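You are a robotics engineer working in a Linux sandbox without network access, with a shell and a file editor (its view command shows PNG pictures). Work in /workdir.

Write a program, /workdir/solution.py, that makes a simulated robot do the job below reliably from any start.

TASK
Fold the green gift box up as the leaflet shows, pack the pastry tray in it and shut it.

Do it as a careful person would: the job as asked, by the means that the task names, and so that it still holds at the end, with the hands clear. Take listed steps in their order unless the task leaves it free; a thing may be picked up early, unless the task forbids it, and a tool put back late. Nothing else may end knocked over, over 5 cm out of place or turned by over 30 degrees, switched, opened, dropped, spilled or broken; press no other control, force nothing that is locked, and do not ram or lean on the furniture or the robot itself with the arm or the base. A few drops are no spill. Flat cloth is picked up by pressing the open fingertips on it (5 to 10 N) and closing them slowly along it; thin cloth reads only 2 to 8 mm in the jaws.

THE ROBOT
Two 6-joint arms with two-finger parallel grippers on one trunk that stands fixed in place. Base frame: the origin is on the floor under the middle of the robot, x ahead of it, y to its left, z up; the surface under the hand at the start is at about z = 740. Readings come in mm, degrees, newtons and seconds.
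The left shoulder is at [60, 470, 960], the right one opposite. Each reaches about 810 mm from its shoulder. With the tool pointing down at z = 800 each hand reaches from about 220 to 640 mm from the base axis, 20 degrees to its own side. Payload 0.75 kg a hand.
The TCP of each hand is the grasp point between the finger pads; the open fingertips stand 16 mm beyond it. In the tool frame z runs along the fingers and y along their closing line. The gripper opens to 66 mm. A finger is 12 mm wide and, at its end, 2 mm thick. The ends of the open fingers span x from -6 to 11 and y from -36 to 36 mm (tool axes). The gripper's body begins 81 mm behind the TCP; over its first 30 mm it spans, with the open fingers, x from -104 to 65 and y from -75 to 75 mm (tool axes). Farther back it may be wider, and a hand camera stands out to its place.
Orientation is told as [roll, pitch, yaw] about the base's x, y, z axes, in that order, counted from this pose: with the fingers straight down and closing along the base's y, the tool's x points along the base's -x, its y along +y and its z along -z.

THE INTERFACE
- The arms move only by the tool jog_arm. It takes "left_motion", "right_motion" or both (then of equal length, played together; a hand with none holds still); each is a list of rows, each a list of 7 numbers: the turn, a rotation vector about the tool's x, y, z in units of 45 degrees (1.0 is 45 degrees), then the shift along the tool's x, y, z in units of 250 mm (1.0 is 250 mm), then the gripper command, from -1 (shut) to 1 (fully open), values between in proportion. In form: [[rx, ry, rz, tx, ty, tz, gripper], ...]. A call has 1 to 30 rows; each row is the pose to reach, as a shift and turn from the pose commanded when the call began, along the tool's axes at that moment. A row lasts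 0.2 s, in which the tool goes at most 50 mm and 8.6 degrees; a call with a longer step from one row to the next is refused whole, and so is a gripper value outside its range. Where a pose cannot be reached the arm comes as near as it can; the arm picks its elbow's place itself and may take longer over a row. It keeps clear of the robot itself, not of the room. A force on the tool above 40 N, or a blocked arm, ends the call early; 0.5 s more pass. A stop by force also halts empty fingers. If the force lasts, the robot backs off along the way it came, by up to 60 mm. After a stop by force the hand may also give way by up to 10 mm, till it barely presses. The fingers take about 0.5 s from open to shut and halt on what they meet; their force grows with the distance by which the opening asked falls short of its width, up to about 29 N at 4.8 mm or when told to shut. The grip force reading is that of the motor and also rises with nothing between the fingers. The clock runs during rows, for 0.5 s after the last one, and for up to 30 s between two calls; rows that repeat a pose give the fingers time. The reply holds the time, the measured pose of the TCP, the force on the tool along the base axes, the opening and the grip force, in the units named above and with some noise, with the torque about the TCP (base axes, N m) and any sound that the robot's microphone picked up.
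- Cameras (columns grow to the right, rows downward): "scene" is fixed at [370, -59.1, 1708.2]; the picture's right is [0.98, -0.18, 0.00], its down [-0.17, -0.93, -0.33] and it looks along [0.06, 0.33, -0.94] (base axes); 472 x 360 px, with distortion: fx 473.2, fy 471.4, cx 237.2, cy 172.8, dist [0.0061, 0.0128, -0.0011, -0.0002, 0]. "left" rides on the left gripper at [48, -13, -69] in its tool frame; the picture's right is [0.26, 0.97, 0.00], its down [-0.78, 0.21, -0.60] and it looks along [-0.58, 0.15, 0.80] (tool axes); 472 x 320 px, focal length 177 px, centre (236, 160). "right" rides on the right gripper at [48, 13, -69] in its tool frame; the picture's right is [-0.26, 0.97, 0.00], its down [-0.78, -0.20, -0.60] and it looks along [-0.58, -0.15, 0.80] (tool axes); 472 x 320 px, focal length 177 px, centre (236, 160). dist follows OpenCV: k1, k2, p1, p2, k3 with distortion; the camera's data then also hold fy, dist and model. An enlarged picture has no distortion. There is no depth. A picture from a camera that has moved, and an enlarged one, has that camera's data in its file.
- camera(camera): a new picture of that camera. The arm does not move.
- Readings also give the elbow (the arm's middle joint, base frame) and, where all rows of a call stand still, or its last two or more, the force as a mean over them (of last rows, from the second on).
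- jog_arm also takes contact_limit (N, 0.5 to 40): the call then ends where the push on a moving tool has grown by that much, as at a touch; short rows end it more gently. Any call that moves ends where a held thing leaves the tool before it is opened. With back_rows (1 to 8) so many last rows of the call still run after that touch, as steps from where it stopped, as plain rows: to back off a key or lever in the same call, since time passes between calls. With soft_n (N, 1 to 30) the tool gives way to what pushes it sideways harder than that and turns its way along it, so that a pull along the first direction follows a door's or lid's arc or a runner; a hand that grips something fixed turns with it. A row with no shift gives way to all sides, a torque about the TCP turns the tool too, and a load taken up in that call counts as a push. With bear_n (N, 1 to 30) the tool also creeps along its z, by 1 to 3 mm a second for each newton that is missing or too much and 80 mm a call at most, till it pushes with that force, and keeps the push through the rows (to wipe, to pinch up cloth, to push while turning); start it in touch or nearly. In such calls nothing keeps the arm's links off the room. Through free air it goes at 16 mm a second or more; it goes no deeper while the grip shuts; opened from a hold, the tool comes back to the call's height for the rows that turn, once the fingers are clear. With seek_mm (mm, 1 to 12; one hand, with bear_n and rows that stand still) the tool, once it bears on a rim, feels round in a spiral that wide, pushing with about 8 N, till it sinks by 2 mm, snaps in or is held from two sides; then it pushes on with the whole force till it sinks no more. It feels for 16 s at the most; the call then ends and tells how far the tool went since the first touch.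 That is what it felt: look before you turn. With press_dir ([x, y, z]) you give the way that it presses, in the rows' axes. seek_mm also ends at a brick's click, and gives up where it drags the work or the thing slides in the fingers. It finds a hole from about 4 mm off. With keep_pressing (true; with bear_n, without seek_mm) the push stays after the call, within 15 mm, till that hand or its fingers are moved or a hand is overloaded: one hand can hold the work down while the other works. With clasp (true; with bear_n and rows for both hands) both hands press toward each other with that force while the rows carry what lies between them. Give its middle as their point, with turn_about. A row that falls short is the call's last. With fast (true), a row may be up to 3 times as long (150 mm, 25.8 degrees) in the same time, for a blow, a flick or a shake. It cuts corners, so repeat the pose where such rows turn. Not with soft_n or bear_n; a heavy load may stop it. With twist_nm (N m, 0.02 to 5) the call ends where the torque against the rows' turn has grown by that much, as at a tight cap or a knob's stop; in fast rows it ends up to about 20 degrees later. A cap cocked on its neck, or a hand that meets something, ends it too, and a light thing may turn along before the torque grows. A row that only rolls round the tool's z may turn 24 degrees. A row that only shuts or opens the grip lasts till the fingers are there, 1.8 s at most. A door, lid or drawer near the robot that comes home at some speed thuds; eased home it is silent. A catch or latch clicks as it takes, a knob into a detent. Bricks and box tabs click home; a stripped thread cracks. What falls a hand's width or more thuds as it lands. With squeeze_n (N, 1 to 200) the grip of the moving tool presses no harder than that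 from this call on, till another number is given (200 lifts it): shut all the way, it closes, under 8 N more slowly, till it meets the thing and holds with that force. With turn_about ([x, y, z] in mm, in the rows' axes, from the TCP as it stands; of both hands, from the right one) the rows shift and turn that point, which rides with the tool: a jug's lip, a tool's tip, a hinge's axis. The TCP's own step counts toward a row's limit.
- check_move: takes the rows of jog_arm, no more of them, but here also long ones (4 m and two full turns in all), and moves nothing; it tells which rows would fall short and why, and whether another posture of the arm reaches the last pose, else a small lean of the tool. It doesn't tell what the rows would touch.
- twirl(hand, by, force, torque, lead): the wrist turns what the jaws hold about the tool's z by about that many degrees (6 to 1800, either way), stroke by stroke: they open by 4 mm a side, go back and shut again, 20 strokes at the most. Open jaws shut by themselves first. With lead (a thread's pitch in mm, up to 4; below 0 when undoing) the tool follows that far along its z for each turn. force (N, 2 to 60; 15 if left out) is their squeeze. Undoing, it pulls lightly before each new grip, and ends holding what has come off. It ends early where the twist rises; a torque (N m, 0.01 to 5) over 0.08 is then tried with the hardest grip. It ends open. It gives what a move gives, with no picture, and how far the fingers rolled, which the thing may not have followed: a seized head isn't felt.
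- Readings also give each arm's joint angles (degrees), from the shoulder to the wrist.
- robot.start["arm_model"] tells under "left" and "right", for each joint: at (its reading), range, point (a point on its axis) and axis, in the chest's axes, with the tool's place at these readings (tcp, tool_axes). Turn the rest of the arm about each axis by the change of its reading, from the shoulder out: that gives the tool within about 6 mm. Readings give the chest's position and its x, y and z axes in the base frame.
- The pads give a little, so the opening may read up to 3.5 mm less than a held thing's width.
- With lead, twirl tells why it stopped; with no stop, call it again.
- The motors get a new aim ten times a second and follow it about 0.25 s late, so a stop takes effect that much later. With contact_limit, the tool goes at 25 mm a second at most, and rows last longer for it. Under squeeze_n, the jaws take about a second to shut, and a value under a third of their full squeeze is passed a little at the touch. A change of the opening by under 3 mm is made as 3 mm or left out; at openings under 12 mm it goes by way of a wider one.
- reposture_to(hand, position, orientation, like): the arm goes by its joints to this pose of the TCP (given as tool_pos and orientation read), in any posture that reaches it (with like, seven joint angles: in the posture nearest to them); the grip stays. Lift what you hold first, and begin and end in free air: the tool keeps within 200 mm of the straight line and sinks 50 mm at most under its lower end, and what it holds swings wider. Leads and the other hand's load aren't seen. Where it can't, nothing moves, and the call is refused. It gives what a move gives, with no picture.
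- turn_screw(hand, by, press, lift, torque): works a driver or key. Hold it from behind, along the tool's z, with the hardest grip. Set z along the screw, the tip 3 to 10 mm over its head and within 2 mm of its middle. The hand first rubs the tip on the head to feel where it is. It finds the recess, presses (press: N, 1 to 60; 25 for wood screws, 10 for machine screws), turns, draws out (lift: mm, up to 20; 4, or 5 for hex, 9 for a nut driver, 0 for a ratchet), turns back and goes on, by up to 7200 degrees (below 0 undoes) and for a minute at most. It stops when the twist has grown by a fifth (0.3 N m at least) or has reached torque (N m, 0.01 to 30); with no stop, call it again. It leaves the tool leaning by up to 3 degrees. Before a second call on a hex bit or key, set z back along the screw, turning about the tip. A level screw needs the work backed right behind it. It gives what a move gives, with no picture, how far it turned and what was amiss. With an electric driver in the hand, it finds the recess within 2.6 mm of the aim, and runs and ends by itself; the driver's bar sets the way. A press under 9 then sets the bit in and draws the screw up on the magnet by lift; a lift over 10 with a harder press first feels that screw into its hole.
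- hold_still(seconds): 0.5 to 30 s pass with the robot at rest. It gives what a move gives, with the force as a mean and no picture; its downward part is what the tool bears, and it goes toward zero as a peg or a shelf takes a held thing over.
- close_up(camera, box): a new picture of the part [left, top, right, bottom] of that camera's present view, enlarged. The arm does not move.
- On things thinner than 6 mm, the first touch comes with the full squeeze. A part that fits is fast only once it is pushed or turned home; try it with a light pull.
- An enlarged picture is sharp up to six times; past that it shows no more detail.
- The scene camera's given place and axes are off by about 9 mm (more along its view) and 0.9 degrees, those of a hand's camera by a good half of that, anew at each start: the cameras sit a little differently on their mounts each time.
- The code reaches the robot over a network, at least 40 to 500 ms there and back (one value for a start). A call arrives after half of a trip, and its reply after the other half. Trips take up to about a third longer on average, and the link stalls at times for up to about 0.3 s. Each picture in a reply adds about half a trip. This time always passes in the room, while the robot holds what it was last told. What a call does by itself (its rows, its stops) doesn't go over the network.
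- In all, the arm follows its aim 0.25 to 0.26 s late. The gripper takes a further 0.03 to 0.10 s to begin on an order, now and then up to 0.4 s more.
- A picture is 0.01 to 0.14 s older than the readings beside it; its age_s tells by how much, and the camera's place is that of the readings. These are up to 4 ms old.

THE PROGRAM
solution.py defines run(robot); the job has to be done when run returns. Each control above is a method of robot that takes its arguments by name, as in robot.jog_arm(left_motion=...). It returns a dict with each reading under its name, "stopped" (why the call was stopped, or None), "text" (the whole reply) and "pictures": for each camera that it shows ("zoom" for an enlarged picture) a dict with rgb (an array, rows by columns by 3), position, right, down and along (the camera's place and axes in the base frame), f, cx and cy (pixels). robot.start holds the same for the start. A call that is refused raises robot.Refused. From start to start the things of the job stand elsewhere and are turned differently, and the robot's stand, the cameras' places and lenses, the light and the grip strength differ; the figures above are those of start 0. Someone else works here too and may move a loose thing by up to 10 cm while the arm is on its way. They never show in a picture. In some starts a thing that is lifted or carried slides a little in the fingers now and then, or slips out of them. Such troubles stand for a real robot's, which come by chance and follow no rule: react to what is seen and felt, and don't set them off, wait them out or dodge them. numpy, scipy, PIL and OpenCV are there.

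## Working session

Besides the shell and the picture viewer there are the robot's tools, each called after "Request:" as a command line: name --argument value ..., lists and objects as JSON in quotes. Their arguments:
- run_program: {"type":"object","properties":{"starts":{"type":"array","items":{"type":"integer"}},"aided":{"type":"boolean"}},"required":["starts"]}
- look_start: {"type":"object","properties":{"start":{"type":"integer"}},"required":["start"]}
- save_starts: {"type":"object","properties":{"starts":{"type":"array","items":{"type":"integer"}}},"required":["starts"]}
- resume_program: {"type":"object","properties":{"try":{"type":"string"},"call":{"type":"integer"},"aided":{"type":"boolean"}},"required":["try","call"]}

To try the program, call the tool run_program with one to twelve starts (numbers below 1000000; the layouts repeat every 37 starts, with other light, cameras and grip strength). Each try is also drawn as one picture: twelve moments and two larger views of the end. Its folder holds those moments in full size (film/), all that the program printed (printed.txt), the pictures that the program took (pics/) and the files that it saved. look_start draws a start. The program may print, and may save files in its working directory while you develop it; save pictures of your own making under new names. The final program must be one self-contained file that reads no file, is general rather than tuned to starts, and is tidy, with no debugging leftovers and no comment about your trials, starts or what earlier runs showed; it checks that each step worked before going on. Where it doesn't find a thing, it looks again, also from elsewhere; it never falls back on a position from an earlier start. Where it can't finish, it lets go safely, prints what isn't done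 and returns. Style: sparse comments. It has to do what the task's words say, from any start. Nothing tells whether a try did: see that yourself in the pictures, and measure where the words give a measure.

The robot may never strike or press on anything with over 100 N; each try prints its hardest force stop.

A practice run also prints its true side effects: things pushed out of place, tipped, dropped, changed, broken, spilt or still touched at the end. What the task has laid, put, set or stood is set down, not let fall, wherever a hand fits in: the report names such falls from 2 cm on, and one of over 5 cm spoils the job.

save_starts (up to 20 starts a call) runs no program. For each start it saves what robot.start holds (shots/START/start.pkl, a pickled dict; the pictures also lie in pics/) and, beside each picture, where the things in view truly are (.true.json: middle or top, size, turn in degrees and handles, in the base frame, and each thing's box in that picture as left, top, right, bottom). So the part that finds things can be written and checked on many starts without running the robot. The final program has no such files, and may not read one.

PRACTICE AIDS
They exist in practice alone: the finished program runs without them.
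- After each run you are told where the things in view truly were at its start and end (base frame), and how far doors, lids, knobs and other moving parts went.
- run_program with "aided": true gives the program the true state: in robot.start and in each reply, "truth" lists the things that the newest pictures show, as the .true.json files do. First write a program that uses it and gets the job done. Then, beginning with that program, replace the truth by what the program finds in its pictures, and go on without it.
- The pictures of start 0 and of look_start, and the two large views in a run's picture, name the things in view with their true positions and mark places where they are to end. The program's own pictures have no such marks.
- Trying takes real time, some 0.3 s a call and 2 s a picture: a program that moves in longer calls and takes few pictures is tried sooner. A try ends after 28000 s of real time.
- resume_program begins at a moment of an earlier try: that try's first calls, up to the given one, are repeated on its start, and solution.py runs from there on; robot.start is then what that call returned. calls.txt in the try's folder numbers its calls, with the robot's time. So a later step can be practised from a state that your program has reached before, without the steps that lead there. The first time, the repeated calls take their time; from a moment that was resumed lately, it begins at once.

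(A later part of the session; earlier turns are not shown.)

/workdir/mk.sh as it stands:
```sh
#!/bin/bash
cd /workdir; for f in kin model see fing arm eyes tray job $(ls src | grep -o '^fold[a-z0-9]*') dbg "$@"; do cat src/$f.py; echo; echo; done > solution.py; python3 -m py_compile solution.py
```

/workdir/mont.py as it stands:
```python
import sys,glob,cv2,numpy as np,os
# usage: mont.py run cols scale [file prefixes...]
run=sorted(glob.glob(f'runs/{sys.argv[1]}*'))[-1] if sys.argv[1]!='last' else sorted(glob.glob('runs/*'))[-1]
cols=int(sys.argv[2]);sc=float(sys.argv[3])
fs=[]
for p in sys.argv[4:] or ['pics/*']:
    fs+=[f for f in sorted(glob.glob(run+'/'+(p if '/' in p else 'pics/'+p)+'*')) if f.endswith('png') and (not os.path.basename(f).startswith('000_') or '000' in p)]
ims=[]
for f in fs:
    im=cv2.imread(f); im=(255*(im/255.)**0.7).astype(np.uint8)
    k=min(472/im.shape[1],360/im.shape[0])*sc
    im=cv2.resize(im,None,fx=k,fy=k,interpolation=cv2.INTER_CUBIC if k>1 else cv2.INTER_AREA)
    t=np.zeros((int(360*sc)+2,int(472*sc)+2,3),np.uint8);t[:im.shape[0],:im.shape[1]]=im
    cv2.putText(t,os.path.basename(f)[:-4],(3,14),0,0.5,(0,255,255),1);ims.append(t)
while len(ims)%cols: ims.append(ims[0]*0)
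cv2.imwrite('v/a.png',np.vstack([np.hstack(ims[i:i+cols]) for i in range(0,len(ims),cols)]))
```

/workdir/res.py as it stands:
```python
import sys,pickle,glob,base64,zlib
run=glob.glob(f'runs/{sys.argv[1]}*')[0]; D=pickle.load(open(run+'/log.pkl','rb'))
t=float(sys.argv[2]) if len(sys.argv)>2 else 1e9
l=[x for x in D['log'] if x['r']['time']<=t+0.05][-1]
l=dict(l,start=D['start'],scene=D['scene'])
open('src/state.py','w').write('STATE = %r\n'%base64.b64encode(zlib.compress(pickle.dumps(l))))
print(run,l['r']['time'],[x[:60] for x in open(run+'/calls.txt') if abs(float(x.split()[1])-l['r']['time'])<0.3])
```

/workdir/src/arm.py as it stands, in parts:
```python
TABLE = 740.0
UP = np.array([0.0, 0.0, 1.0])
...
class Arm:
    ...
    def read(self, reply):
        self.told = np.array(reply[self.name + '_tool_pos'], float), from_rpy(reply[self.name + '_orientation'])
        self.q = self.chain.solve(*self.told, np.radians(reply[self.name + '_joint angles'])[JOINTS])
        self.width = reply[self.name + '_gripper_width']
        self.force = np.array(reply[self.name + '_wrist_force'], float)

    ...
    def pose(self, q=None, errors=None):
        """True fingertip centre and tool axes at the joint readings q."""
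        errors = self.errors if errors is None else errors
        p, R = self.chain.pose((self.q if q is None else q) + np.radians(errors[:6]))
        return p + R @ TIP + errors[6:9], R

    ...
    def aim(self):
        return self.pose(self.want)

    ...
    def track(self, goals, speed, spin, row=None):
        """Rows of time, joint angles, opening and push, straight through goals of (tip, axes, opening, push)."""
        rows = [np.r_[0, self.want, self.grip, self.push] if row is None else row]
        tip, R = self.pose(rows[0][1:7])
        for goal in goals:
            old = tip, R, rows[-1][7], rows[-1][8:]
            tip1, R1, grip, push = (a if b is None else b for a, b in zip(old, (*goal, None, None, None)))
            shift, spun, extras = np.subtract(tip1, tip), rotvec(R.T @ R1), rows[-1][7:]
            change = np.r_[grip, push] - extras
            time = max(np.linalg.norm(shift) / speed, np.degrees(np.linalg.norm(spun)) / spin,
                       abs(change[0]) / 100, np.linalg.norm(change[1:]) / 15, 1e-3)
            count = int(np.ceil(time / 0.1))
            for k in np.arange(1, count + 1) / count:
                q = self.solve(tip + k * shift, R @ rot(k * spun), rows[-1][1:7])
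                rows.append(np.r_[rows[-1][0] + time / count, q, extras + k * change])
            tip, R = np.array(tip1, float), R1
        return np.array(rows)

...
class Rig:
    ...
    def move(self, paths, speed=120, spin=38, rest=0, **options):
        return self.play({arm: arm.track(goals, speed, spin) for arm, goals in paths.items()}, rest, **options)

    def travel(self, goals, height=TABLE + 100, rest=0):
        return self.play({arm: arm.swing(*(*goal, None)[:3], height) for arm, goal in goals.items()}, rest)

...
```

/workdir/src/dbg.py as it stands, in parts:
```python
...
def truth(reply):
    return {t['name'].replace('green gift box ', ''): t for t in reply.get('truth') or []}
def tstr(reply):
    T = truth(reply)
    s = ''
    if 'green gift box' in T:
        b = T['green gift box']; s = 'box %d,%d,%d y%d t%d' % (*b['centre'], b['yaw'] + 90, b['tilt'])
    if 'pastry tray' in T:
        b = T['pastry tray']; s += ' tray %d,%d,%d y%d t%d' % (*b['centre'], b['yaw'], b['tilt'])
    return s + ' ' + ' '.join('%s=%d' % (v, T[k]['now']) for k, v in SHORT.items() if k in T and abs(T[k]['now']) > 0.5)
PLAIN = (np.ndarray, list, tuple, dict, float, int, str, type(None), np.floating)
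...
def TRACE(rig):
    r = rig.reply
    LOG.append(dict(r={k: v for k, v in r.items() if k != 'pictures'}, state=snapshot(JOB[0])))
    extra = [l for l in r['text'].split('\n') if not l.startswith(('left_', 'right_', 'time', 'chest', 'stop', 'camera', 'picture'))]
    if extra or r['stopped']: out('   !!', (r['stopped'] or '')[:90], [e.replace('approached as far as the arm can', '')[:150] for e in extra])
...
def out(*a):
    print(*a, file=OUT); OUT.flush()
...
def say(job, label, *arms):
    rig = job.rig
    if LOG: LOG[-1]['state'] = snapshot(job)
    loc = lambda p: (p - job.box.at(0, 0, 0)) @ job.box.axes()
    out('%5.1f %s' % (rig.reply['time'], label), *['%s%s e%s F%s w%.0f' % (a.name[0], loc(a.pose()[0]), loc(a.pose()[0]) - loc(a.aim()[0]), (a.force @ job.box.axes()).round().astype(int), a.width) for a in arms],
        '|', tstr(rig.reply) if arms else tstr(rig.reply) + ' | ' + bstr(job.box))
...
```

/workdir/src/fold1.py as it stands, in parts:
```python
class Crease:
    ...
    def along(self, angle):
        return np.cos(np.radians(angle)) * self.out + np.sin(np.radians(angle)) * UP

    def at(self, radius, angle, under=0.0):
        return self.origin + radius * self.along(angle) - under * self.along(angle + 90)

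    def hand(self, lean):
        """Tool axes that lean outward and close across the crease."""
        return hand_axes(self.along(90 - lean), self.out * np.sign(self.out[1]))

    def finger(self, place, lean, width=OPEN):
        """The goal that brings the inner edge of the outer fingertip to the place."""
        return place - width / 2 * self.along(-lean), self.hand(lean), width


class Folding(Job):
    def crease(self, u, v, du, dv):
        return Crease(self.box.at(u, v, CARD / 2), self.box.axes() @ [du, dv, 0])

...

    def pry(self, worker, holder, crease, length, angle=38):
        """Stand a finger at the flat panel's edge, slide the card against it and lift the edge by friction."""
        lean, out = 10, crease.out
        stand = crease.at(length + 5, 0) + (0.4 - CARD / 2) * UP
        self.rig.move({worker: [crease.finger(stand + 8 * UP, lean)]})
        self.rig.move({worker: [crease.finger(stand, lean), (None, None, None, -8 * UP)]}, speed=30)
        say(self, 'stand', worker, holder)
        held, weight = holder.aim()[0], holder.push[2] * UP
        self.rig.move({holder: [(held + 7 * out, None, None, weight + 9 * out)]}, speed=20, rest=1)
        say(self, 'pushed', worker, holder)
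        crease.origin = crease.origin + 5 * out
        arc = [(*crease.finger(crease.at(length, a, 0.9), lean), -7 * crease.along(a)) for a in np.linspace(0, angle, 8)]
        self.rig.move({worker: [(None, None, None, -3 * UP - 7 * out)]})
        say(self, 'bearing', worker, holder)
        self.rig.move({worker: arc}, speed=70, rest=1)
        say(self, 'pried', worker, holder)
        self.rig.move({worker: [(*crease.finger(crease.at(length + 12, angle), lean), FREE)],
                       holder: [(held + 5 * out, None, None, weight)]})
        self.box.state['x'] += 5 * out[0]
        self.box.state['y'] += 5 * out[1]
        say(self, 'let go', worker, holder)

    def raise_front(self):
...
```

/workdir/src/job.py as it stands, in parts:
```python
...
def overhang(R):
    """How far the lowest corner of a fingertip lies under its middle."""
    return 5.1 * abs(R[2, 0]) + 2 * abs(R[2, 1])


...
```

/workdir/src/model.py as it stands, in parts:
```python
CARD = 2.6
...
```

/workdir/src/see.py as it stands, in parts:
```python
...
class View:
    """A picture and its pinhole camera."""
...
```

```bash
cd /workdir; ./lg | sed 's/ tray 486,-326,754 y-90 t0//'
```

```text
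== runs/019_start3
 34.7 blank | box 316,35,741 y-5 t0  | est 311.2,32.4 y-5.1 
   !!  ["left joints allow a turn about the tool's z of: [210.0, -130.0]", "right joints allow a turn about the tool's z of: [140.0, -210.0]"]
   !!  ["left joints allow a turn about the tool's z of: [210.0, -130.0]", "right joints allow a turn about the tool's z of: [140.0, -210.0]"]
 40.0 pressed l[169.4  38.3   3.5] e[-0.6 -1.7  0.6] F[ 9 -6 11] w0 r[  -0.2 -120.5    3.6] e[-0.2 -0.5  0. ] F[2 1 9] w0 | box 316,35,741 y-5 t0 
   !!  ["left joints allow a turn about the tool's z of: [210.0, -140.0]", "right joints allow a turn about the tool's z of: [130.0, -210.0]"]
 44.0 slid l[-14.  139.9   3.3] e[5.  5.7 0.3] F[ 8 -2  3] w0 r[167.3 -19.8   3.5] e[ 4.  -8.1 -0.1] F[ -8 -13  11] w0 | box 352,32,741 y73 t0 
   !!  ["left joints allow a turn about the tool's z of: [210.0, -130.0]", "right joints allow a turn about the tool's z of: [130.0, -210.0]"]
   !!  ["left joints allow a turn about the tool's z of: [180.0, -160.0]", "right joints allow a turn about the tool's z of: [160.0, -180.0]"]
 51.0 blank | box 352,32,742 y75 t0  | est 347.2,28.6 y74.7 
   !!  ["left joints allow a turn about the tool's z of: [200.0, -150.0]", "right joints allow a turn about the tool's z of: [150.0, -200.0]"]
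   !!  ["left joints allow a turn about the tool's z of: [200.0, -150.0]", "right joints allow a turn about the tool's z of: [150.0, -200.0]"]
 56.5 pressed l[170.3  40.9   3. ] e[0.3 0.9 0.1] F[ 0 -3 14] w0 r[   1.3 -168.2    4.6] e[1.3 1.8 0.1] F[1 1 7] w0 | box 352,31,742 y75 t0 
   !!  ["left joints allow a turn about the tool's z of: [210.0, -140.0]", "right joints allow a turn about the tool's z of: [140.0, -200.0]"]
 58.1 slid l[129.2  75.1   3.1] e[ 6.4 -3.2  0.2] F[ 0 -7  1] w0 r[  21.7 -177.2    4.3] e[-5.7 -2.7 -0.2] F[-13   7  11] w0 | box 359,14,742 y87 t0 
   !!  ["left joints allow a turn about the tool's z of: [210.0, -130.0]", "right joints allow a turn about the tool's z of: [140.0, -200.0]"]
   !!  ["left joints allow a turn about the tool's z of: [180.0, -160.0]", "right joints allow a turn about the tool's z of: [160.0, -180.0]"]
 64.0 blank | box 359,13,742 y88 t0  | est 354.4,9.6 y87.9 
   !!  ["left joints allow a turn about the tool's z of: [120.0, -220.0]", "right joints allow a turn about the tool's z of: [240.0, -110.0]"]
 67.8 survey l[139.4  10.5  91.5] e[-1.1  0.5  1.4] F[5 4 2] w66 r[-112.2    4.1  108.7] e[1.4 0.6 1.7] F[-6  5  2] w66 | box 359,13,742 y88 t0 
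     n 3 4 misfit 1.3908422195350645 [-0.3 -0.5  0.7  2.6 -0.   1.2 -0.7  0.7  0.  -3.5 -1.2 -6.6 -0.  -0.2  0. ] [-0.6 -0.1  0.3  1.2  1.9 -2.   0.4 -1.2 -0.1  2.  -0.4 -9.7 -0.3 -0.3  0.1] [ 1.2  2.5 -1.2  0.4 -0.1 -0.6]
   !!  ["left joints allow a turn about the tool's z of: [180.0, -160.0]", "right joints allow a turn about the tool's z of: [170.0, -170.0]"]
 72.2 survey l[147.  -13.1  73.6] e[-0.9  0.   0.8] F[-2 -1  4] w66 r[-120.6  -27.2   96.3] e[ 1.6 -0.3  1.9] F[-5  7  2] w66 | box 359,13,742 y88 t0 
     n 6 8 misfit 1.371295415878596 [-0.5 -0.2  0.2  2.9  0.2  0.6 -1.   1.1 -0.3 -3.7 -1.2 -6.7 -0.1 -0.   0.1] [-0.8 -0.  -0.1  0.9  2.3 -2.   0.4 -1.5 -0.4  2.3  0.1 -9.6 -0.2 -0.4  0.3] [ 3.1  2.1 -1.2  0.4 -0.1 -0.8]
   !!  ["left joints allow a turn about the tool's z of: [20.0, -330.0]", "right joints allow a turn about the tool's z of: [340.0, 0.0]"]
 77.8 survey l[147.2  17.6  46.6] e[ 1.7  0.9 -1.3] F[0 0 1] w66 r[-130.8   15.3   72.2] e[-1.6  0.7 -0.7] F[ 1 -1  3] w66 | box 359,13,742 y88 t0 
     n 9 12 misfit 1.3977628104164261 [-0.6 -0.1 -0.1  2.9  0.3  0.3 -1.1  1.  -0.4 -3.9 -1.4 -6.7 -0.2 -0.   0. ] [-0.9  0.1 -0.1  1.2  2.2 -2.1  0.4 -1.6 -0.2  2.2  0.3 -9.8 -0.  -0.3  0.3] [ 4.   2.7 -1.2  0.4 -0.1 -1. ]
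 77.8 laid | box 359,13,742 y88 t0  | est 354.7,9.7 y87.9 
   !!  ["left joints allow a turn about the tool's z of: [180.0, -170.0]", "right joints allow a turn about the tool's z of: [120.0, -220.0]"]
   !!  ["left joints allow a turn about the tool's z of: [170.0, -170.0]"]
   !!  ["right joints allow a turn about the tool's z of: [120.0, -220.0]"]
   !!  ["right joints allow a turn about the tool's z of: [120.0, -220.0]"]
 87.5 stand r[-77.9 -22.9   5.5] e[ 1.  -0.9 -0.7] F[-2  1  7] w66 l[ 16.1 -23.2   3.5] e[ 0.1 -1.2 -0.2] F[ 5  4 12] w0 | box 359,13,741 y88 t0 
   !!  ["left joints allow a turn about the tool's z of: [180.0, -170.0]"]
 88.8 pushed r[-78.  -22.9   5.5] e[ 0.9 -0.9 -0.7] F[-2  1  6] w66 l[  8.  -21.8   3.7] e[-1.   0.2  0. ] F[13  5 12] w0 | box 359,9,741 y88 t0 
   !!  ["right joints allow a turn about the tool's z of: [120.0, -220.0]"]
 90.0 bearing r[-77.6 -23.    5.5] e[ 1.3 -1.  -0.6] F[-10   1   9] w66 l[  7.6 -21.8   3.5] e[-1.4  0.2 -0.2] F[11  3 10] w0 | box 359,9,741 y88 t0 
   !!  ["right joints allow a turn about the tool's z of: [120.0, -220.0]"]
 91.6 pried r[-56.5 -13.8  38.1] e[11.4  8.2 -2.1] F[-1  1 -5] w66 l[  2.2 -16.5   3.7] e[-6.8  5.5 -0. ] F[7 2 9] w0 | box 354,4,741 y88 t0 
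   !!  ["left joints allow a turn about the tool's z of: [180.0, -170.0]", "right joints allow a turn about the tool's z of: [120.0, -220.0]"]
 92.7 let go r[-71.8 -20.5  46.6] e[-0.1  1.5 -1.6] F[ 9 -6 -4] w66 l[  9.7 -15.3   3.6] e[-6.3  6.7 -0.1] F[-10  -5   6] w0 | box 353,6,741 y88 t0 
   !!  ["right joints allow a turn about the tool's z of: [200.0, -140.0]"]
 94.4 look 397 [0.2 0.2 0.1 0.3] | box 353,6,741 y88 t0  | est 348.3,3.2 y87.5 F=1
   !!  ["right joints allow a turn about the tool's z of: [210.0, -140.0]"]
 96.5 under r[-103.2  -24.7    6. ] e[ 0.3 -2.7  2.7] F[-5  3  4] w0 l[ 12.4 -21.    3.6] e[-5.5  7.  -0.1] F[-8 -5  7] w0 | box 353,7,741 y88 t0 
   !!  ["right joints allow a turn about the tool's z of: [200.0, -150.0]"]
 97.9 fold r[-84.1 -24.9  29.5] e[ 0.1 -2.9  0.1] F[ 0  1 -6] w0 l[ 12.5 -21.    3.6] e[-5.4  7.1 -0.1] F[-9 -4  6] w0 | box 353,7,741 y88 t0 
   !!  ["right joints allow a turn about the tool's z of: [190.0, -160.0]"]
 99.3 fold r[-54.3 -24.2  38.7] e[ 0.5 -2.2  2.4] F[-6  5  3] w0 l[ 12.7 -21.    3.6] e[-5.2  7.  -0.1] F[-8 -4  7] w0 | box 353,7,741 y88 t0 
   !!  ["right joints allow a turn about the tool's z of: [180.0, -160.0]"]
100.5 fold r[-28.8 -25.   31.4] e[ 0.3 -3.   3. ] F[-6  4  4] w0 l[ 12.8 -21.    3.6] e[-5.1  7.  -0.1] F[-7 -3  7] w0 | box 353,7,741 y88 t0 
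   !!  ["right joints allow a turn about the tool's z of: [190.0, -160.0]"]
101.6 fold r[-16.6 -25.1  14.2] e[ 1.  -3.1  3.6] F[-5  3  6] w0 l[ 12.9 -21.    3.6] e[-5.   7.  -0.1] F[-7 -3  7] w0 | box 353,7,741 y88 t0 
   !!  ["right joints allow a turn about the tool's z of: [190.0, -160.0]"]
102.8 flat r[-18.6 -24.    6.9] e[-0.9 -2.  -3.7] F[-2  2  3] w0 l[ 12.9 -21.    3.6] e[-5.   7.  -0.1] F[-7 -3  7] w0 | box 353,7,741 y88 t0 
   !!  ["right joints allow a turn about the tool's z of: [190.0, -150.0]"]
105.0 eased r[-70.4 -21.5  33.7] e[ 0.1  0.5 -0.7] F[ 7 -5 -6] w0 l[ 13.1 -21.    3.6] e[-4.8  7.1 -0.1] F[-7 -4  8] w0 | box 353,7,741 y88 t0 
   !!  ["right joints allow a turn about the tool's z of: [190.0, -160.0]"]
106.6 look 268 [0.3 0.2 0.1 2. ] | box 353,8,741 y88 t0  | est 348.1,4.4 y87.6 F=90
```

```bash
cd /workdir && sed -i "s/if not l.startswith(('left_'/if 'joints allow' not in l and not l.startswith(('left_'/" src/dbg.py && cat > lg <<'E'
#!/bin/bash
cd /workdir; for d in $(ls -d runs/* | tail -${1:-1}); do echo "== $d"; sed -E 's/ tray [-0-9,]+ y[-0-9]+ t[0-9]+//' $d/log.txt | cut -c1-230 | tail -${2:-70}; done
E
python3 res.py 019 77.8
python3 - <<'E'
s=open('/workdir/src/fold1.py').read()
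s=s.replace("""-7 * crease.along(a)) for a in np.linspace(0, angle, 8)]""","""-10 * crease.along(a)) for a in (0, 1, 2, 4, 7, 12, 20, 30, 40)]""")
s=s.replace("-3 * UP - 7 * out","-3 * UP - 10 * out")
s=s.replace("""        self.rig.move({worker: arc}, speed=70, rest=1)
        say(self, 'pried', worker, holder)
""","""        for goal in arc:
            self.rig.move({worker: [goal]}, speed=20)
            say(self, 'pried', worker, holder)
""")
open('/workdir/src/fold1.py','w').write(s)
E
cat > src/e.py <<'E'
def script(job):
    job.raise_front()
E
./mk.sh state e
```

```text
runs/019_start3 77.8 ['51 77.8 s jog_arm\n', '52 77.9 s close_up\n', '53 78.0 s camera\n']
```

Request:
resume_program --try "runs/019_start3" --call 51 --aided true

```text
start 3: the program ran to its end; ended at 113 s after 31 calls; force stops 0; side effects: gift box is still touched; picture: runs/020_start3/film.png
truly, at the start (base frame, mm): green gift box middle [316.0, 35.0, 741.0], turned -95.0 degrees; pastry tray middle [406.0, -260.0, 754.0], turned -105.0 degrees; green gift box inside top [320.0, 35.0, 743.0], turned -95.0 degrees; green gift box left outer wall middle [326.0, 151.0, 741.0], turned to -0.0 degrees (shut 90.0, open 0.0); green gift box left back ear middle [403.0, 136.0, 741.0], turned to 0.0 degrees (shut 90.0, open 0.0); green gift box left wall top middle [329.0, 182.0, 741.0], turned to -0.0 degrees (shut 90.0, open 0.0); green gift box back wall middle [395.0, 29.0, 741.0], turned to -0.0 degrees (shut 90.0, open 0.0); green gift box left front ear middle [248.0, 149.0, 741.0], turned to -0.0 degrees (shut 90.0, open 0.0); green gift box left inner wall middle [331.0, 212.0, 741.0], turned to -0.0 degrees (shut 90.0, open 0.0); green gift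 box front wall middle [238.0, 42.0, 741.0], turned to 0.0 degrees (shut 90.0, open 0.0); green gift box left lid wing middle [481.0, 118.0, 741.0], turned to 0.0 degrees (shut 90.0, open 0.0); green gift box lid middle [472.0, 22.0, 741.0], turned to -0.0 degrees (shut 90.0, open 0.0); green gift box right outer wall middle [306.0, -80.0, 741.0], turned to -0.0 degrees (shut 90.0, open 0.0); green gift box right back ear middle [384.0, -78.0, 741.0], turned to 0.0 degrees (shut 90.0, open 0.0); green gift box right front ear middle [230.0, -65.0, 741.0], turned to -0.0 degrees (shut 90.0, open 0.0); green gift box right wall top middle [303.0, -111.0, 741.0], turned to -0.0 degrees (shut 90.0, open 0.0)
truly, at the end (base frame, mm): green gift box middle [355.0, 14.0, 741.0], turned -1.0 degrees; pastry tray middle [486.0, -326.0, 754.0], turned -90.0 degrees; green gift box inside top [355.0, 18.0, 743.0], turned -1.0 degrees; green gift box back wall middle [357.0, 93.0, 741.0], turned to 0.0 degrees (shut 90.0, open 0.0); green gift box right outer wall middle [471.0, 11.0, 742.0], turned to 0.3 degrees (shut 90.0, open 0.0); green gift box front wall middle [354.0, -65.0, 742.0], turned to 0.1 degrees (shut 90.0, open 0.0); green gift box right back ear middle [464.0, 89.0, 742.0], turned to 0.4 degrees (shut 90.0, open 0.0); green gift box right wall top middle [502.0, 11.0, 742.0], turned to -0.1 degrees (shut 90.0, open 0.0); green gift box right front ear middle [461.0, -66.0, 742.0], turned to 0.1 degrees (shut 90.0, open 0.0); green gift box left outer wall middle [239.0, 16.0, 741.0], turned to 0.0 degrees (shut 90.0, open 0.0); green gift box lid middle [358.0, 170.0, 741.0], turned to -0.0 degrees (shut 90.0, open 0.0); green gift box left back ear middle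 [249.0, 94.0, 742.0], turned to 0.5 degrees (shut 90.0, open 0.0); green gift box right inner wall middle [532.0, 10.0, 742.0], turned to 0.1 degrees (shut 90.0, open 0.0); green gift box left front ear middle [246.0, -62.0, 742.0], turned to 0.3 degrees (shut 90.0, open 0.0); green gift box right lid wing middle [455.0, 169.0, 742.0], turned to 0.4 degrees (shut 90.0, open 0.0); green gift box left wall top middle [208.0, 17.0, 742.0], turned to 0.0 degrees (shut 90.0, open 0.0)
truly, parts that move: green gift box left outer wall turns from 90 (shut) to 0 (open) degrees: -0 at the start, -0 to 0.4 on the way, 0 at the end; green gift box left back ear turns from 90 (shut) to 0 (open) degrees: 0 at the start, 0 to 0.5 on the way, 0.5 at the end; green gift box left wall top turns from 90 (shut) to 0 (open) degrees: -0 at the start, -0 to -0 on the way, 0 at the end; green gift box back wall turns from 90 (shut) to 0 (open) degrees: -0 at the start, -0 to 0.2 on the way, 0 at the end; green gift box left front ear turns from 90 (shut) to 0 (open) degrees: -0 at the start, -0 to 0.3 on the way, 0.3 at the end; green gift box left inner wall turns from 90 (shut) to 0 (open) degrees: -0 at the start, -0 to -0 on the way, -0 at the end; green gift box front wall turns from 90 (shut) to 0 (open) degrees: 0 at the start, 0 to 12.4 on the way, 0.1 at the end; green gift box left lid wing turns from 90 (shut) to 0 (open) degrees: 0 at the start, 0 to 0.2 on the way, 0.2 at the end
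```

```bash
cd /workdir; ./lg
```

```text
== runs/020_start3
 86.4 stand r[-78.3 -23.3   5.6] e[ 0.6 -1.3 -0.6] F[0 0 7] w66 l[ 15.3 -22.1   3.4] e[-0.7 -0.1 -0.3] F[ 2  1 12] w0 | box 359,12,741 y88 t0 
 87.8 pushed r[-78.3 -23.3   5.6] e[ 0.6 -1.3 -0.6] F[-1  0  7] w66 l[  8.3 -22.1   3.5] e[-0.7 -0.1 -0.2] F[13  3 12] w0 | box 359,8,741 y88 t0 
 89.2 bearing r[-77.2 -23.6   5.7] e[ 1.7 -1.6 -0.4] F[-12   1  11] w66 l[  8.  -22.1   3.5] e[-1.  -0.1 -0.2] F[12  3 11] w0 | box 359,8,741 y88 t0 
 90.2 pried r[-75.4 -24.8   5.9] e[ 3.5 -2.8 -0.2] F[-12   1   6] w66 l[  7.4 -21.7   3.6] e[-1.6  0.3 -0.1] F[11  2 10] w0 | box 360,10,741 y89 t0 
 90.9 pried r[-74.9 -25.4   6.1] e[ 4.  -3.4 -1. ] F[-13   1  -2] w66 l[  7.1 -21.5   3.6] e[-1.9  0.5 -0.1] F[11  3 11] w0 | box 360,11,741 y89 t0 
 91.7 pried r[-74.4 -25.6   6.4] e[ 4.5 -3.6 -1.7] F[-10   0  -4] w66 l[  7.  -21.1   3.6] e[-2.   0.9 -0.1] F[10  2  9] w0 | box 360,11,741 y89 t0 F=0
 92.4 pried r[-73.8 -25.5   7.5] e[ 5.1 -3.5 -2.5] F[-2 -7 -7] w66 l[  6.7 -20.8   3.6] e[-2.3  1.2 -0.1] F[10  2 11] w0 | box 360,12,741 y89 t0 F=1
 93.2 pried r[-73.2 -25.8  10.5] e[ 5.5 -3.8 -2.3] F[-4 -6 -9] w66 l[  6.4 -20.7   3.6] e[-2.6  1.3 -0.1] F[10  3 11] w0 | box 360,12,741 y89 t0 F=4
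 94.2 pried r[-72.6 -25.5  13.9] e[ 5.3 -3.5 -3.6] F[-4 -5 -7] w66 l[  5.7 -20.4   3.5] e[-3.3  1.6 -0.2] F[10  2 10] w0 | box 359,13,741 y89 t0 F=8
 95.2 pried r[-72.1 -24.6  18.3] e[ 3.8 -2.6 -6.7] F[-4 -4 -9] w66 l[  5.3 -19.9   3.7] e[-3.7  2.1  0. ] F[10  2 11] w0 | box 359,13,742 y89 t0 F=12
 96.3 pried r[-55.8 -13.4  32.8] e[16.2  8.6 -1. ] F[-1  0 -5] w66 l[  3.1 -17.6   3.7] e[-5.9  4.4  0. ] F[8 1 9] w0 | box 357,11,741 y89 t0 
 97.5 pried r[-56.1 -13.1  36.4] e[10.5  8.9 -5.2] F[-3  1 -5] w66 l[  2.8 -17.4   3.7] e[-6.2  4.6  0. ] F[8 1 9] w0 | box 357,10,741 y89 t0 
 98.8 let go r[-70.5 -21.6  46.3] e[ 1.3  0.4 -2. ] F[ 8 -6 -4] w66 l[ 10.3 -15.9   3.4] e[-5.7  6.1 -0.2] F[-9 -6  6] w0 | box 355,12,741 y89 t0 
100.4 look 390 [0.3 0.2 0.1 0.3] | box 355,13,741 y89 t0  | est 350.9,9.5 y88.7 F=1
102.5 under r[-102.6  -25.     5.8] e[ 0.9 -3.   2.5] F[-5  5  4] w0 l[  6.  -19.7   3.7] e[-5.   6.3 -0. ] F[-9 -4  6] w0 | box 355,13,741 y89 t0 
103.9 fold r[-84.1 -23.8  29.4] e[ 0.1 -1.8  0. ] F[ 0 -1 -5] w0 l[  6.1 -19.7   3.7] e[-4.9  6.3 -0. ] F[-9 -4  7] w0 | box 355,13,741 y89 t0 
105.3 fold r[-53.6 -24.7  39. ] e[ 1.2 -2.7  2.7] F[-6  5  4] w0 l[  6.3 -19.7   3.7] e[-4.7  6.3 -0. ] F[-8 -4  6] w0 | box 355,13,741 y89 t0 
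106.5 fold r[-28.8 -24.3  31.8] e[ 0.3 -2.3  3.4] F[-5  3  4] w0 l[  6.4 -19.7   3.7] e[-4.6  6.3 -0. ] F[-7 -4  6] w0 | box 355,13,741 y89 t0 
107.6 fold r[-16.1 -25.2  14.1] e[ 1.5 -3.2  3.4] F[-5  4  5] w0 l[  6.5 -19.7   3.7] e[-4.5  6.3 -0. ] F[-7 -3  7] w0 | box 355,13,741 y89 t0 
108.8 flat r[-17.8 -24.6   7.5] e[-0.2 -2.6 -3.2] F[-1  1  4] w0 l[  6.5 -19.5   3.5] e[-4.5  6.5 -0.2] F[-8 -3  7] w0 | box 355,13,741 y89 t0 
111.0 eased r[-70.7 -22.   33.1] e[-0.2  0.  -1.3] F[ 5 -6 -6] w0 l[  6.7 -19.5   3.5] e[-4.3  6.5 -0.2] F[-7 -2  7] w0 | box 355,14,741 y89 t0 
112.5 look 270 [0.3 0.2 0.1 1.8] | box 355,14,741 y89 t0  | est 350.7,10.4 y88.7 F=90
```

```bash
cd /workdir && python3 - <<'E'
s=open('/workdir/src/arm.py').read()
s=s.replace("""straight through goals of (tip, axes, opening, push).""","""straight through goals of (tip, axes, opening, push, time).""")
s=s.replace("""            old = tip, R, rows[-1][7], rows[-1][8:]
            tip1, R1, grip, push = (a if b is None else b for a, b in zip(old, (*goal, None, None, None)))""","""            old = tip, R, rows[-1][7], rows[-1][8:], 1e-3
            tip1, R1, grip, push, least = (a if b is None else b for a, b in zip(old, (*goal, None, None, None, None)))""")
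s=s.replace("np.linalg.norm(change[1:]) / 15, 1e-3)","np.linalg.norm(change[1:]) / 15, least)")
open('/workdir/src/arm.py','w').write(s)
s=open('/workdir/src/fold1.py').read()
s=s.replace("""-10 * crease.along(a)) for a in (0, 1, 2, 4, 7, 12, 20, 30, 40)]""","""-8 * crease.along(a), time)
               for a, time in ((0, 0.4), (2, 0.6), (5, 0.4), (12, 0.2), (25, 0), (35, 0), (45, 0))]""")
s=s.replace("-3 * UP - 10 * out","-3 * UP - 8 * out")
s=s.replace("""        for goal in arc:
            self.rig.move({worker: [goal]}, speed=20)
            say(self, 'pried', worker, holder)
""","""        self.rig.move({worker: arc}, speed=80)
        say(self, 'pried', worker, holder)
""")
s=s.replace("angle=38","angle=45")
open('/workdir/src/fold1.py','w').write(s)
E
./mk.sh state e
```

```text
(no output)
```

Request:
resume_program --try "runs/019_start3" --call 51 --aided true

```text
start 3: the program ran to its end; ended at 107 s after 23 calls; force stops 0; side effects: gift box is still touched; picture: runs/021_start3/film.png
truly, at the start (base frame, mm): green gift box middle [316.0, 35.0, 741.0], turned -95.0 degrees; pastry tray middle [406.0, -260.0, 754.0], turned -105.0 degrees; green gift box inside top [320.0, 35.0, 743.0], turned -95.0 degrees; green gift box left outer wall middle [326.0, 151.0, 741.0], turned to -0.0 degrees (shut 90.0, open 0.0); green gift box left back ear middle [403.0, 136.0, 741.0], turned to 0.0 degrees (shut 90.0, open 0.0); green gift box left wall top middle [329.0, 182.0, 741.0], turned to -0.0 degrees (shut 90.0, open 0.0); green gift box back wall middle [395.0, 29.0, 741.0], turned to -0.0 degrees (shut 90.0, open 0.0); green gift box left front ear middle [248.0, 149.0, 741.0], turned to -0.0 degrees (shut 90.0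, open 0.0); green gift box left inner wall middle [331.0, 212.0, 741.0], turned to -0.0 degrees (shut 90.0, open 0.0); green gift box front wall middle [238.0, 42.0, 741.0], turned to 0.0 degrees (shut 90.0, open 0.0); green gift box left lid wing middle [481.0, 118.0, 741.0], turned to 0.0 degrees (shut 90.0, open 0.0); green gift box lid middle [472.0, 22.0, 741.0], turned to -0.0 degrees (shut 90.0, open 0.0); green gift box right outer wall middle [306.0, -80.0, 741.0], turned to -0.0 degrees (shut 90.0, open 0.0); green gift box right back ear middle [384.0, -78.0, 741.0], turned to 0.0 degrees (shut 90.0, open 0.0); green gift box right front ear middle [230.0, -65.0, 741.0], turned to -0.0 degrees (shut 90.0, open 0.0); green gift box right wall top middle [303.0, -111.0, 741.0], turned to -0.0 degrees (shut 90.0, open 0.0)
truly, at the end (base frame, mm): green gift box middle [355.0, 9.0, 741.0], turned -2.0 degrees; pastry tray middle [486.0, -326.0, 754.0], turned -90.0 degrees; green gift box inside top [355.0, 13.0, 743.0], turned -2.0 degrees; green gift box back wall middle [357.0, 88.0, 742.0], turned to 0.0 degrees (shut 90.0, open 0.0); green gift box right outer wall middle [471.0, 6.0, 742.0], turned to 0.3 degrees (shut 90.0, open 0.0); green gift box right back ear middle [465.0, 83.0, 742.0], turned to 0.4 degrees (shut 90.0, open 0.0); green gift box front wall middle [353.0, -70.0, 742.0], turned to 0.3 degrees (shut 90.0, open 0.0); green gift box right wall top middle [502.0, 5.0, 742.0], turned to -0.1 degrees (shut 90.0, open 0.0); green gift box right front ear middle [460.0, -72.0, 742.0], turned to 0.1 degrees (shut 90.0, open 0.0); green gift box lid middle [360.0, 165.0, 742.0], turned to -0.0 degrees (shut 90.0, open 0.0); green gift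 box left outer wall middle [239.0, 12.0, 741.0], turned to 0.0 degrees (shut 90.0, open 0.0); green gift box left back ear middle [250.0, 90.0, 742.0], turned to 0.4 degrees (shut 90.0, open 0.0); green gift box right inner wall middle [532.0, 4.0, 742.0], turned to 0.1 degrees (shut 90.0, open 0.0); green gift box right lid wing middle [457.0, 163.0, 742.0], turned to 0.4 degrees (shut 90.0, open 0.0); green gift box left front ear middle [246.0, -66.0, 742.0], turned to 0.2 degrees (shut 90.0, open 0.0); green gift box left wall top middle [208.0, 13.0, 742.0], turned to 0.0 degrees (shut 90.0, open 0.0)
truly, parts that move: green gift box left outer wall turns from 90 (shut) to 0 (open) degrees: -0 at the start, -0 to -0 on the way, 0 at the end; green gift box left back ear turns from 90 (shut) to 0 (open) degrees: 0 at the start, 0 to 0.4 on the way, 0.4 at the end; green gift box left wall top turns from 90 (shut) to 0 (open) degrees: -0 at the start, -0 to -0 on the way, 0 at the end; green gift box back wall turns from 90 (shut) to 0 (open) degrees: -0 at the start, -0 to -0 on the way, 0 at the end; green gift box left front ear turns from 90 (shut) to 0 (open) degrees: -0 at the start, -0 to 0.2 on the way, 0.2 at the end; green gift box left inner wall turns from 90 (shut) to 0 (open) degrees: -0 at the start, -0 to -0 on the way, -0 at the end; green gift box front wall turns from 90 (shut) to 0 (open) degrees: 0 at the start, 0 to 0.3 on the way, 0.3 at the end; green gift box left lid wing turns from 90 (shut) to 0 (open) degrees: 0 at the start, 0 to 0.2 on the way, 0.2 at the end
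```

```bash
cd /workdir; ./lg
```

```text
== runs/021_start3
 86.4 stand r[-78.3 -23.3   5.6] e[ 0.6 -1.3 -0.6] F[0 0 7] w66 l[ 15.3 -22.1   3.4] e[-0.7 -0.1 -0.3] F[ 2  1 12] w0 | box 359,12,741 y88 t0 
 87.8 pushed r[-78.3 -23.3   5.6] e[ 0.6 -1.3 -0.6] F[-1  0  7] w66 l[  8.3 -22.1   3.5] e[-0.7 -0.1 -0.2] F[13  3 12] w0 | box 359,8,741 y88 t0 
 89.2 bearing r[-77.9 -23.3   5.7] e[ 1.  -1.3 -0.4] F[-11   2   9] w66 l[  7.8 -21.9   3.5] e[-1.2  0.1 -0.2] F[12  3 11] w0 | box 359,8,741 y88 t0 
 91.8 pried r[-56.1 -14.1  40.8] e[ 7.4  7.9 -4.4] F[-4  2 -5] w66 l[  3.4 -18.3   3.6] e[-5.6  3.7 -0.1] F[7 2 8] w0 | box 356,6,741 y88 t0 
 93.0 let go r[-67.6 -21.7  52.5] e[-1.3  0.3 -1.8] F[10 -8 -4] w66 l[ 10.5 -16.6   3.4] e[-5.5  5.4 -0.3] F[-9 -6  5] w0 | box 355,7,741 y88 t0 
 94.6 look 396 [0.2 0.2 0.1 0.3] | box 355,8,741 y88 t0  | est 350.9,4.6 y88.2 F=1
 96.7 under r[-102.9  -24.2    6.2] e[ 0.6 -2.2  2.9] F[-6  5  4] w0 l[ 11.3 -20.3   3.2] e[-4.8  5.5 -0.5] F[-9 -5  6] w0 | box 355,8,741 y88 t0 
 98.1 fold r[-84.3 -24.2  29.8] e[-0.1 -2.2  0.5] F[-1  0 -6] w0 l[ 11.5 -20.2   3.2] e[-4.6  5.6 -0.5] F[-8 -5  7] w0 | box 355,8,741 y88 t0 
 99.5 fold r[-54.  -24.2  38.8] e[ 0.8 -2.2  2.5] F[-6  5  4] w0 l[ 11.6 -20.2   3.2] e[-4.5  5.6 -0.5] F[-8 -5  6] w0 | box 355,8,741 y88 t0 
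100.6 fold r[-29.1 -24.6  31.4] e[-0.  -2.6  3. ] F[-6  4  4] w0 l[ 11.8 -20.1   3.3] e[-4.4  5.6 -0.4] F[-8 -4  6] w0 | box 355,8,741 y88 t0 
101.8 fold r[-16.8 -25.   14.3] e[ 0.8 -3.   3.7] F[-5  4  5] w0 l[ 11.8 -19.9   3.6] e[-4.4  5.8 -0.1] F[-6 -5  6] w0 | box 355,8,741 y88 t0 
103.0 flat r[-19.1 -23.1   6.5] e[-1.5 -1.1 -4.1] F[-3  1  4] w0 l[ 11.9 -19.9   3.6] e[-4.3  5.8 -0.1] F[-6 -4  5] w0 | box 355,9,741 y88 t0 
105.2 eased r[-70.2 -22.3  34. ] e[ 0.4 -0.3 -0.4] F[ 6 -5 -6] w0 l[ 12.1 -19.9   3.6] e[-4.1  5.8 -0.1] F[-6 -3  6] w0 | box 355,9,741 y88 t0 
106.7 look 265 [0.3 0.2 0.1 2. ] | box 355,9,741 y88 t0  | est 350.6,5.6 y88.2 F=90
```

```bash
cd /workdir && sed -i "s/'%s=%d' % (v, T\[k\]\['now'\])/'%s=%.0f' % (v, T[k]['now'])/" src/dbg.py && cat > src/e.py <<'E'
def corner(job, arm, crease):
    p, R = arm.pose()
    s = np.sign(R[:, 1] @ crease.out)
    c = [p + s * R[:, 1] * (arm.width / 2 + t) + x * R[:, 0] for t in (0, 2) for x in (-5.1, 5.1)]
    out('      corners z', np.array([q[2] - TABLE for q in c]).round(2).tolist(), 'r %.1f' % ((c[0] + c[1]) / 2 - crease.origin).dot(crease.out), 'F', truth(job.rig.reply)['front wall']['now'])
def script(job):
    self = job
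    worker, holder = self.right, self.left
    crease = self.crease(-51.5, -22, -1, 0)
    spot, R = self.box.at(16, -22, CARD), crease.hand(-33)
    self.rig.travel({holder: (spot + 15 * UP, R, 0), worker: crease.finger(crease.at(62, 0) + 12 * UP, 10)}, TABLE + 60)
    self.rig.move({holder: [(spot + overhang(R) * UP,), (None, None, None, -16 * UP)]}, speed=40)
    lean, o, length = 10, crease.out, 54.9
    stand = crease.at(length + 4, 0) + (0.4 - CARD / 2) * UP
    def step(label, paths, **k):
        self.rig.move(paths, **k); say(self, label, *paths); corner(job, worker, crease)
    step('down', {worker: [crease.finger(stand, lean)]}, speed=30)
    for n in (8, 14, 22, 10):
        step('stand%d' % n, {worker: [(None, None, None, -n * UP)]})
    held, weight = holder.aim()[0], holder.push[2] * UP
    step('pushed', {holder: [(held + 6 * o, None, None, weight + 10 * o)]}, speed=20, rest=1)
    v = View(self.robot.close_up(camera='right', box=[120, 70, 330, 210])['pictures']['zoom'])
    crease.origin = crease.origin + 4 * o
    step('bear', {worker: [(None, None, None, -8 * UP - 11 * o)]})
    for arcs in (((0, 0.4),), ((2, 0.4),), ((5, 0.3), (12, 0.2), (25, 0), (35, 0), (45, 0))):
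        step('pry', {worker: [(*crease.finger(crease.at(length, a, 0.9), lean), -11 * crease.along(a), time) for a, time in arcs]}, speed=80)
E
./mk.sh state e
```

```text
(no output)
```

Request:
resume_program --try "runs/019_start3" --call 51 --aided true

```text
start 3: the program ran to its end; ended at 97 s after 13 calls; force stops 0; side effects: gift box is still touched; gift box front is still touched; picture: runs/022_start3/film.png
truly, at the start (base frame, mm): green gift box middle [316.0, 35.0, 741.0], turned -95.0 degrees; pastry tray middle [406.0, -260.0, 754.0], turned -105.0 degrees; green gift box inside top [320.0, 35.0, 743.0], turned -95.0 degrees; green gift box left outer wall middle [326.0, 151.0, 741.0], turned to -0.0 degrees (shut 90.0, open 0.0); green gift box left back ear middle [403.0, 136.0, 741.0], turned to 0.0 degrees (shut 90.0, open 0.0); green gift box left wall top middle [329.0, 182.0, 741.0], turned to -0.0 degrees (shut 90.0, open 0.0); green gift box back wall middle [395.0, 29.0, 741.0], turned to -0.0 degrees (shut 90.0, open 0.0); green gift box left front ear middle [248.0, 149.0, 741.0], turned to -0.0 degrees (shut 90.0, open 0.0); green gift box left inner wall middle [331.0, 212.0, 741.0], turned to -0.0 degrees (shut 90.0, open 0.0); green gift box front wall middle [238.0, 42.0, 741.0], turned to 0.0 degrees (shut 90.0, open 0.0); green gift box left lid wing middle [481.0, 118.0, 741.0], turned to 0.0 degrees (shut 90.0, open 0.0); green gift box lid middle [472.0, 22.0, 741.0], turned to -0.0 degrees (shut 90.0, open 0.0); green gift box right outer wall middle [306.0, -80.0, 741.0], turned to -0.0 degrees (shut 90.0, open 0.0); green gift box right back ear middle [384.0, -78.0, 741.0], turned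 to 0.0 degrees (shut 90.0, open 0.0); green gift box right front ear middle [230.0, -65.0, 741.0], turned to -0.0 degrees (shut 90.0, open 0.0); green gift box right wall top middle [303.0, -111.0, 741.0], turned to -0.0 degrees (shut 90.0, open 0.0)
truly, at the end (base frame, mm): green gift box middle [360.0, 10.0, 741.0], turned -2.0 degrees; pastry tray middle [486.0, -326.0, 754.0], turned -90.0 degrees; green gift box inside top [360.0, 14.0, 743.0], turned -2.0 degrees; green gift box front wall middle [357.0, -66.0, 753.0], turned to 25.6 degrees (shut 90.0, open 0.0); green gift box back wall middle [362.0, 89.0, 741.0], turned to 0.0 degrees (shut 90.0, open 0.0); green gift box right front ear middle [465.0, -69.0, 753.0], turned to 0.1 degrees (shut 90.0, open 0.0); green gift box right outer wall middle [476.0, 6.0, 742.0], turned to 0.1 degrees (shut 90.0, open 0.0); green gift box right back ear middle [469.0, 84.0, 742.0], turned to 0.4 degrees (shut 90.0, open 0.0); green gift box right wall top middle [506.0, 5.0, 742.0], turned to -0.1 degrees (shut 90.0, open 0.0); green gift box lid middle [365.0, 166.0, 742.0], turned to -0.0 degrees (shut 90.0, open 0.0); green gift box left front ear middle [250.0, -62.0, 753.0], turned to 0.3 degrees (shut 90.0, open 0.0); green gift box left outer wall middle [244.0, 14.0, 742.0], turned to 0.1 degrees (shut 90.0, open 0.0); green gift box left back ear middle [255.0, 91.0, 742.0], turned to 0.4 degrees (shut 90.0, open 0.0); green gift box right lid wing middle [462.0, 164.0, 742.0], turned to 0.4 degrees (shut 90.0, open 0.0); green gift box right inner wall middle [536.0, 4.0, 742.0], turned to 0.1 degrees (shut 90.0, open 0.0); green gift box left wall top middle [213.0, 15.0, 742.0], turned to 0.0 degrees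 (shut 90.0, open 0.0)
truly, parts that move: green gift box left outer wall turns from 90 (shut) to 0 (open) degrees: -0 at the start, -0 to 0.1 on the way, 0.1 at the end; green gift box left back ear turns from 90 (shut) to 0 (open) degrees: 0 at the start, 0 to 0.4 on the way, 0.4 at the end; green gift box left wall top turns from 90 (shut) to 0 (open) degrees: -0 at the start, -0 to -0 on the way, 0 at the end; green gift box back wall turns from 90 (shut) to 0 (open) degrees: -0 at the start, -0 to -0 on the way, 0 at the end; green gift box left front ear turns from 90 (shut) to 0 (open) degrees: -0 at the start, -0 to 0.3 on the way, 0.3 at the end; green gift box left inner wall turns from 90 (shut) to 0 (open) degrees: -0 at the start, -0 to -0 on the way, -0 at the end; green gift box front wall turns from 90 (shut) to 0 (open) degrees: 0 at the start, 0 to 25.6 on the way, 25.6 at the end; green gift box left lid wing turns from 90 (shut) to 0 (open) degrees: 0 at the start, 0 to 0.2 on the way, 0.2 at the end
```

```bash
cd /workdir; ./lg; python3 mont.py last 1 2 '*zoom'
```

```text
== runs/022_start3
 85.7 down r[-76.5 -24.6   9.8] e[ 1.4 -2.6  3.6] F[-7  5  3] w66 | box 359,13,741 y88 t0 
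      corners z [3.87, 3.85, 3.51, 3.49] r 57.5 F 0.2
 86.9 stand8 r[-76.2 -23.9   5.4] e[ 1.7 -1.9 -0.7] F[ 1 -2  8] w66 | box 359,13,741 y88 t0 
      corners z [-0.35, -0.37, -0.7, -0.73] r 57.1 F 0.2
 87.9 stand14 r[-76.4 -23.7   5.3] e[ 1.5 -1.7 -0.9] F[-2  1 11] w65 | box 359,13,741 y88 t0 
      corners z [-0.43, -0.44, -0.78, -0.79] r 57.0 F 0.2
 89.1 stand22 r[-76.7 -23.6   5.1] e[ 1.2 -1.6 -1.1] F[ 3 -3 17] w65 | box 359,13,741 y88 t0 
      corners z [-0.53, -0.54, -0.87, -0.88] r 57.0 F 0.2
 90.4 stand10 r[-76.4 -23.7   5.3] e[ 1.5 -1.7 -0.9] F[ 1 -2 10] w66 | box 359,13,741 y88 t0 
      corners z [-0.42, -0.43, -0.77, -0.78] r 57.3 F 0.2
 92.0 pushed l[ 12.1 -22.8   3.3] e[ 2.1 -0.8 -0.4] F[15  3 18] w0 | box 360,10,741 y88 t0 
      corners z [-0.48, -0.49, -0.83, -0.84] r 57.3 F 0.2
 93.5 bear r[-75.8 -24.1   5.5] e[ 2.1 -2.1 -0.7] F[-13  -1  12] w66 | box 360,10,741 y88 t0 
      corners z [-0.3, -0.38, -0.65, -0.73] r 52.9 F 0.2
 94.7 pry r[-75.7 -24.1   5.7] e[ 2.2 -2.1 -0.5] F[-19   7   7] w66 | box 360,10,741 y88 t0 
      corners z [-0.11, -0.2, -0.46, -0.56] r 52.8 F 0.2
 95.6 pry r[-75.7 -24.2   5.8] e[ 2.2 -2.2 -2.3] F[-11   0  -3] w66 | box 360,10,741 y88 t0 
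      corners z [-0.01, -0.11, -0.36, -0.46] r 52.8 F 0.3
 97.2 pry r[-71.3 -25.2  28.4] e[ -8.9  -3.2 -16.9] F[-9 -1 -7] w66 | box 360,10,741 y88 t0 F=26
      corners z [23.36, 23.37, 23.06, 23.07] r 48.5 F 25.5
```

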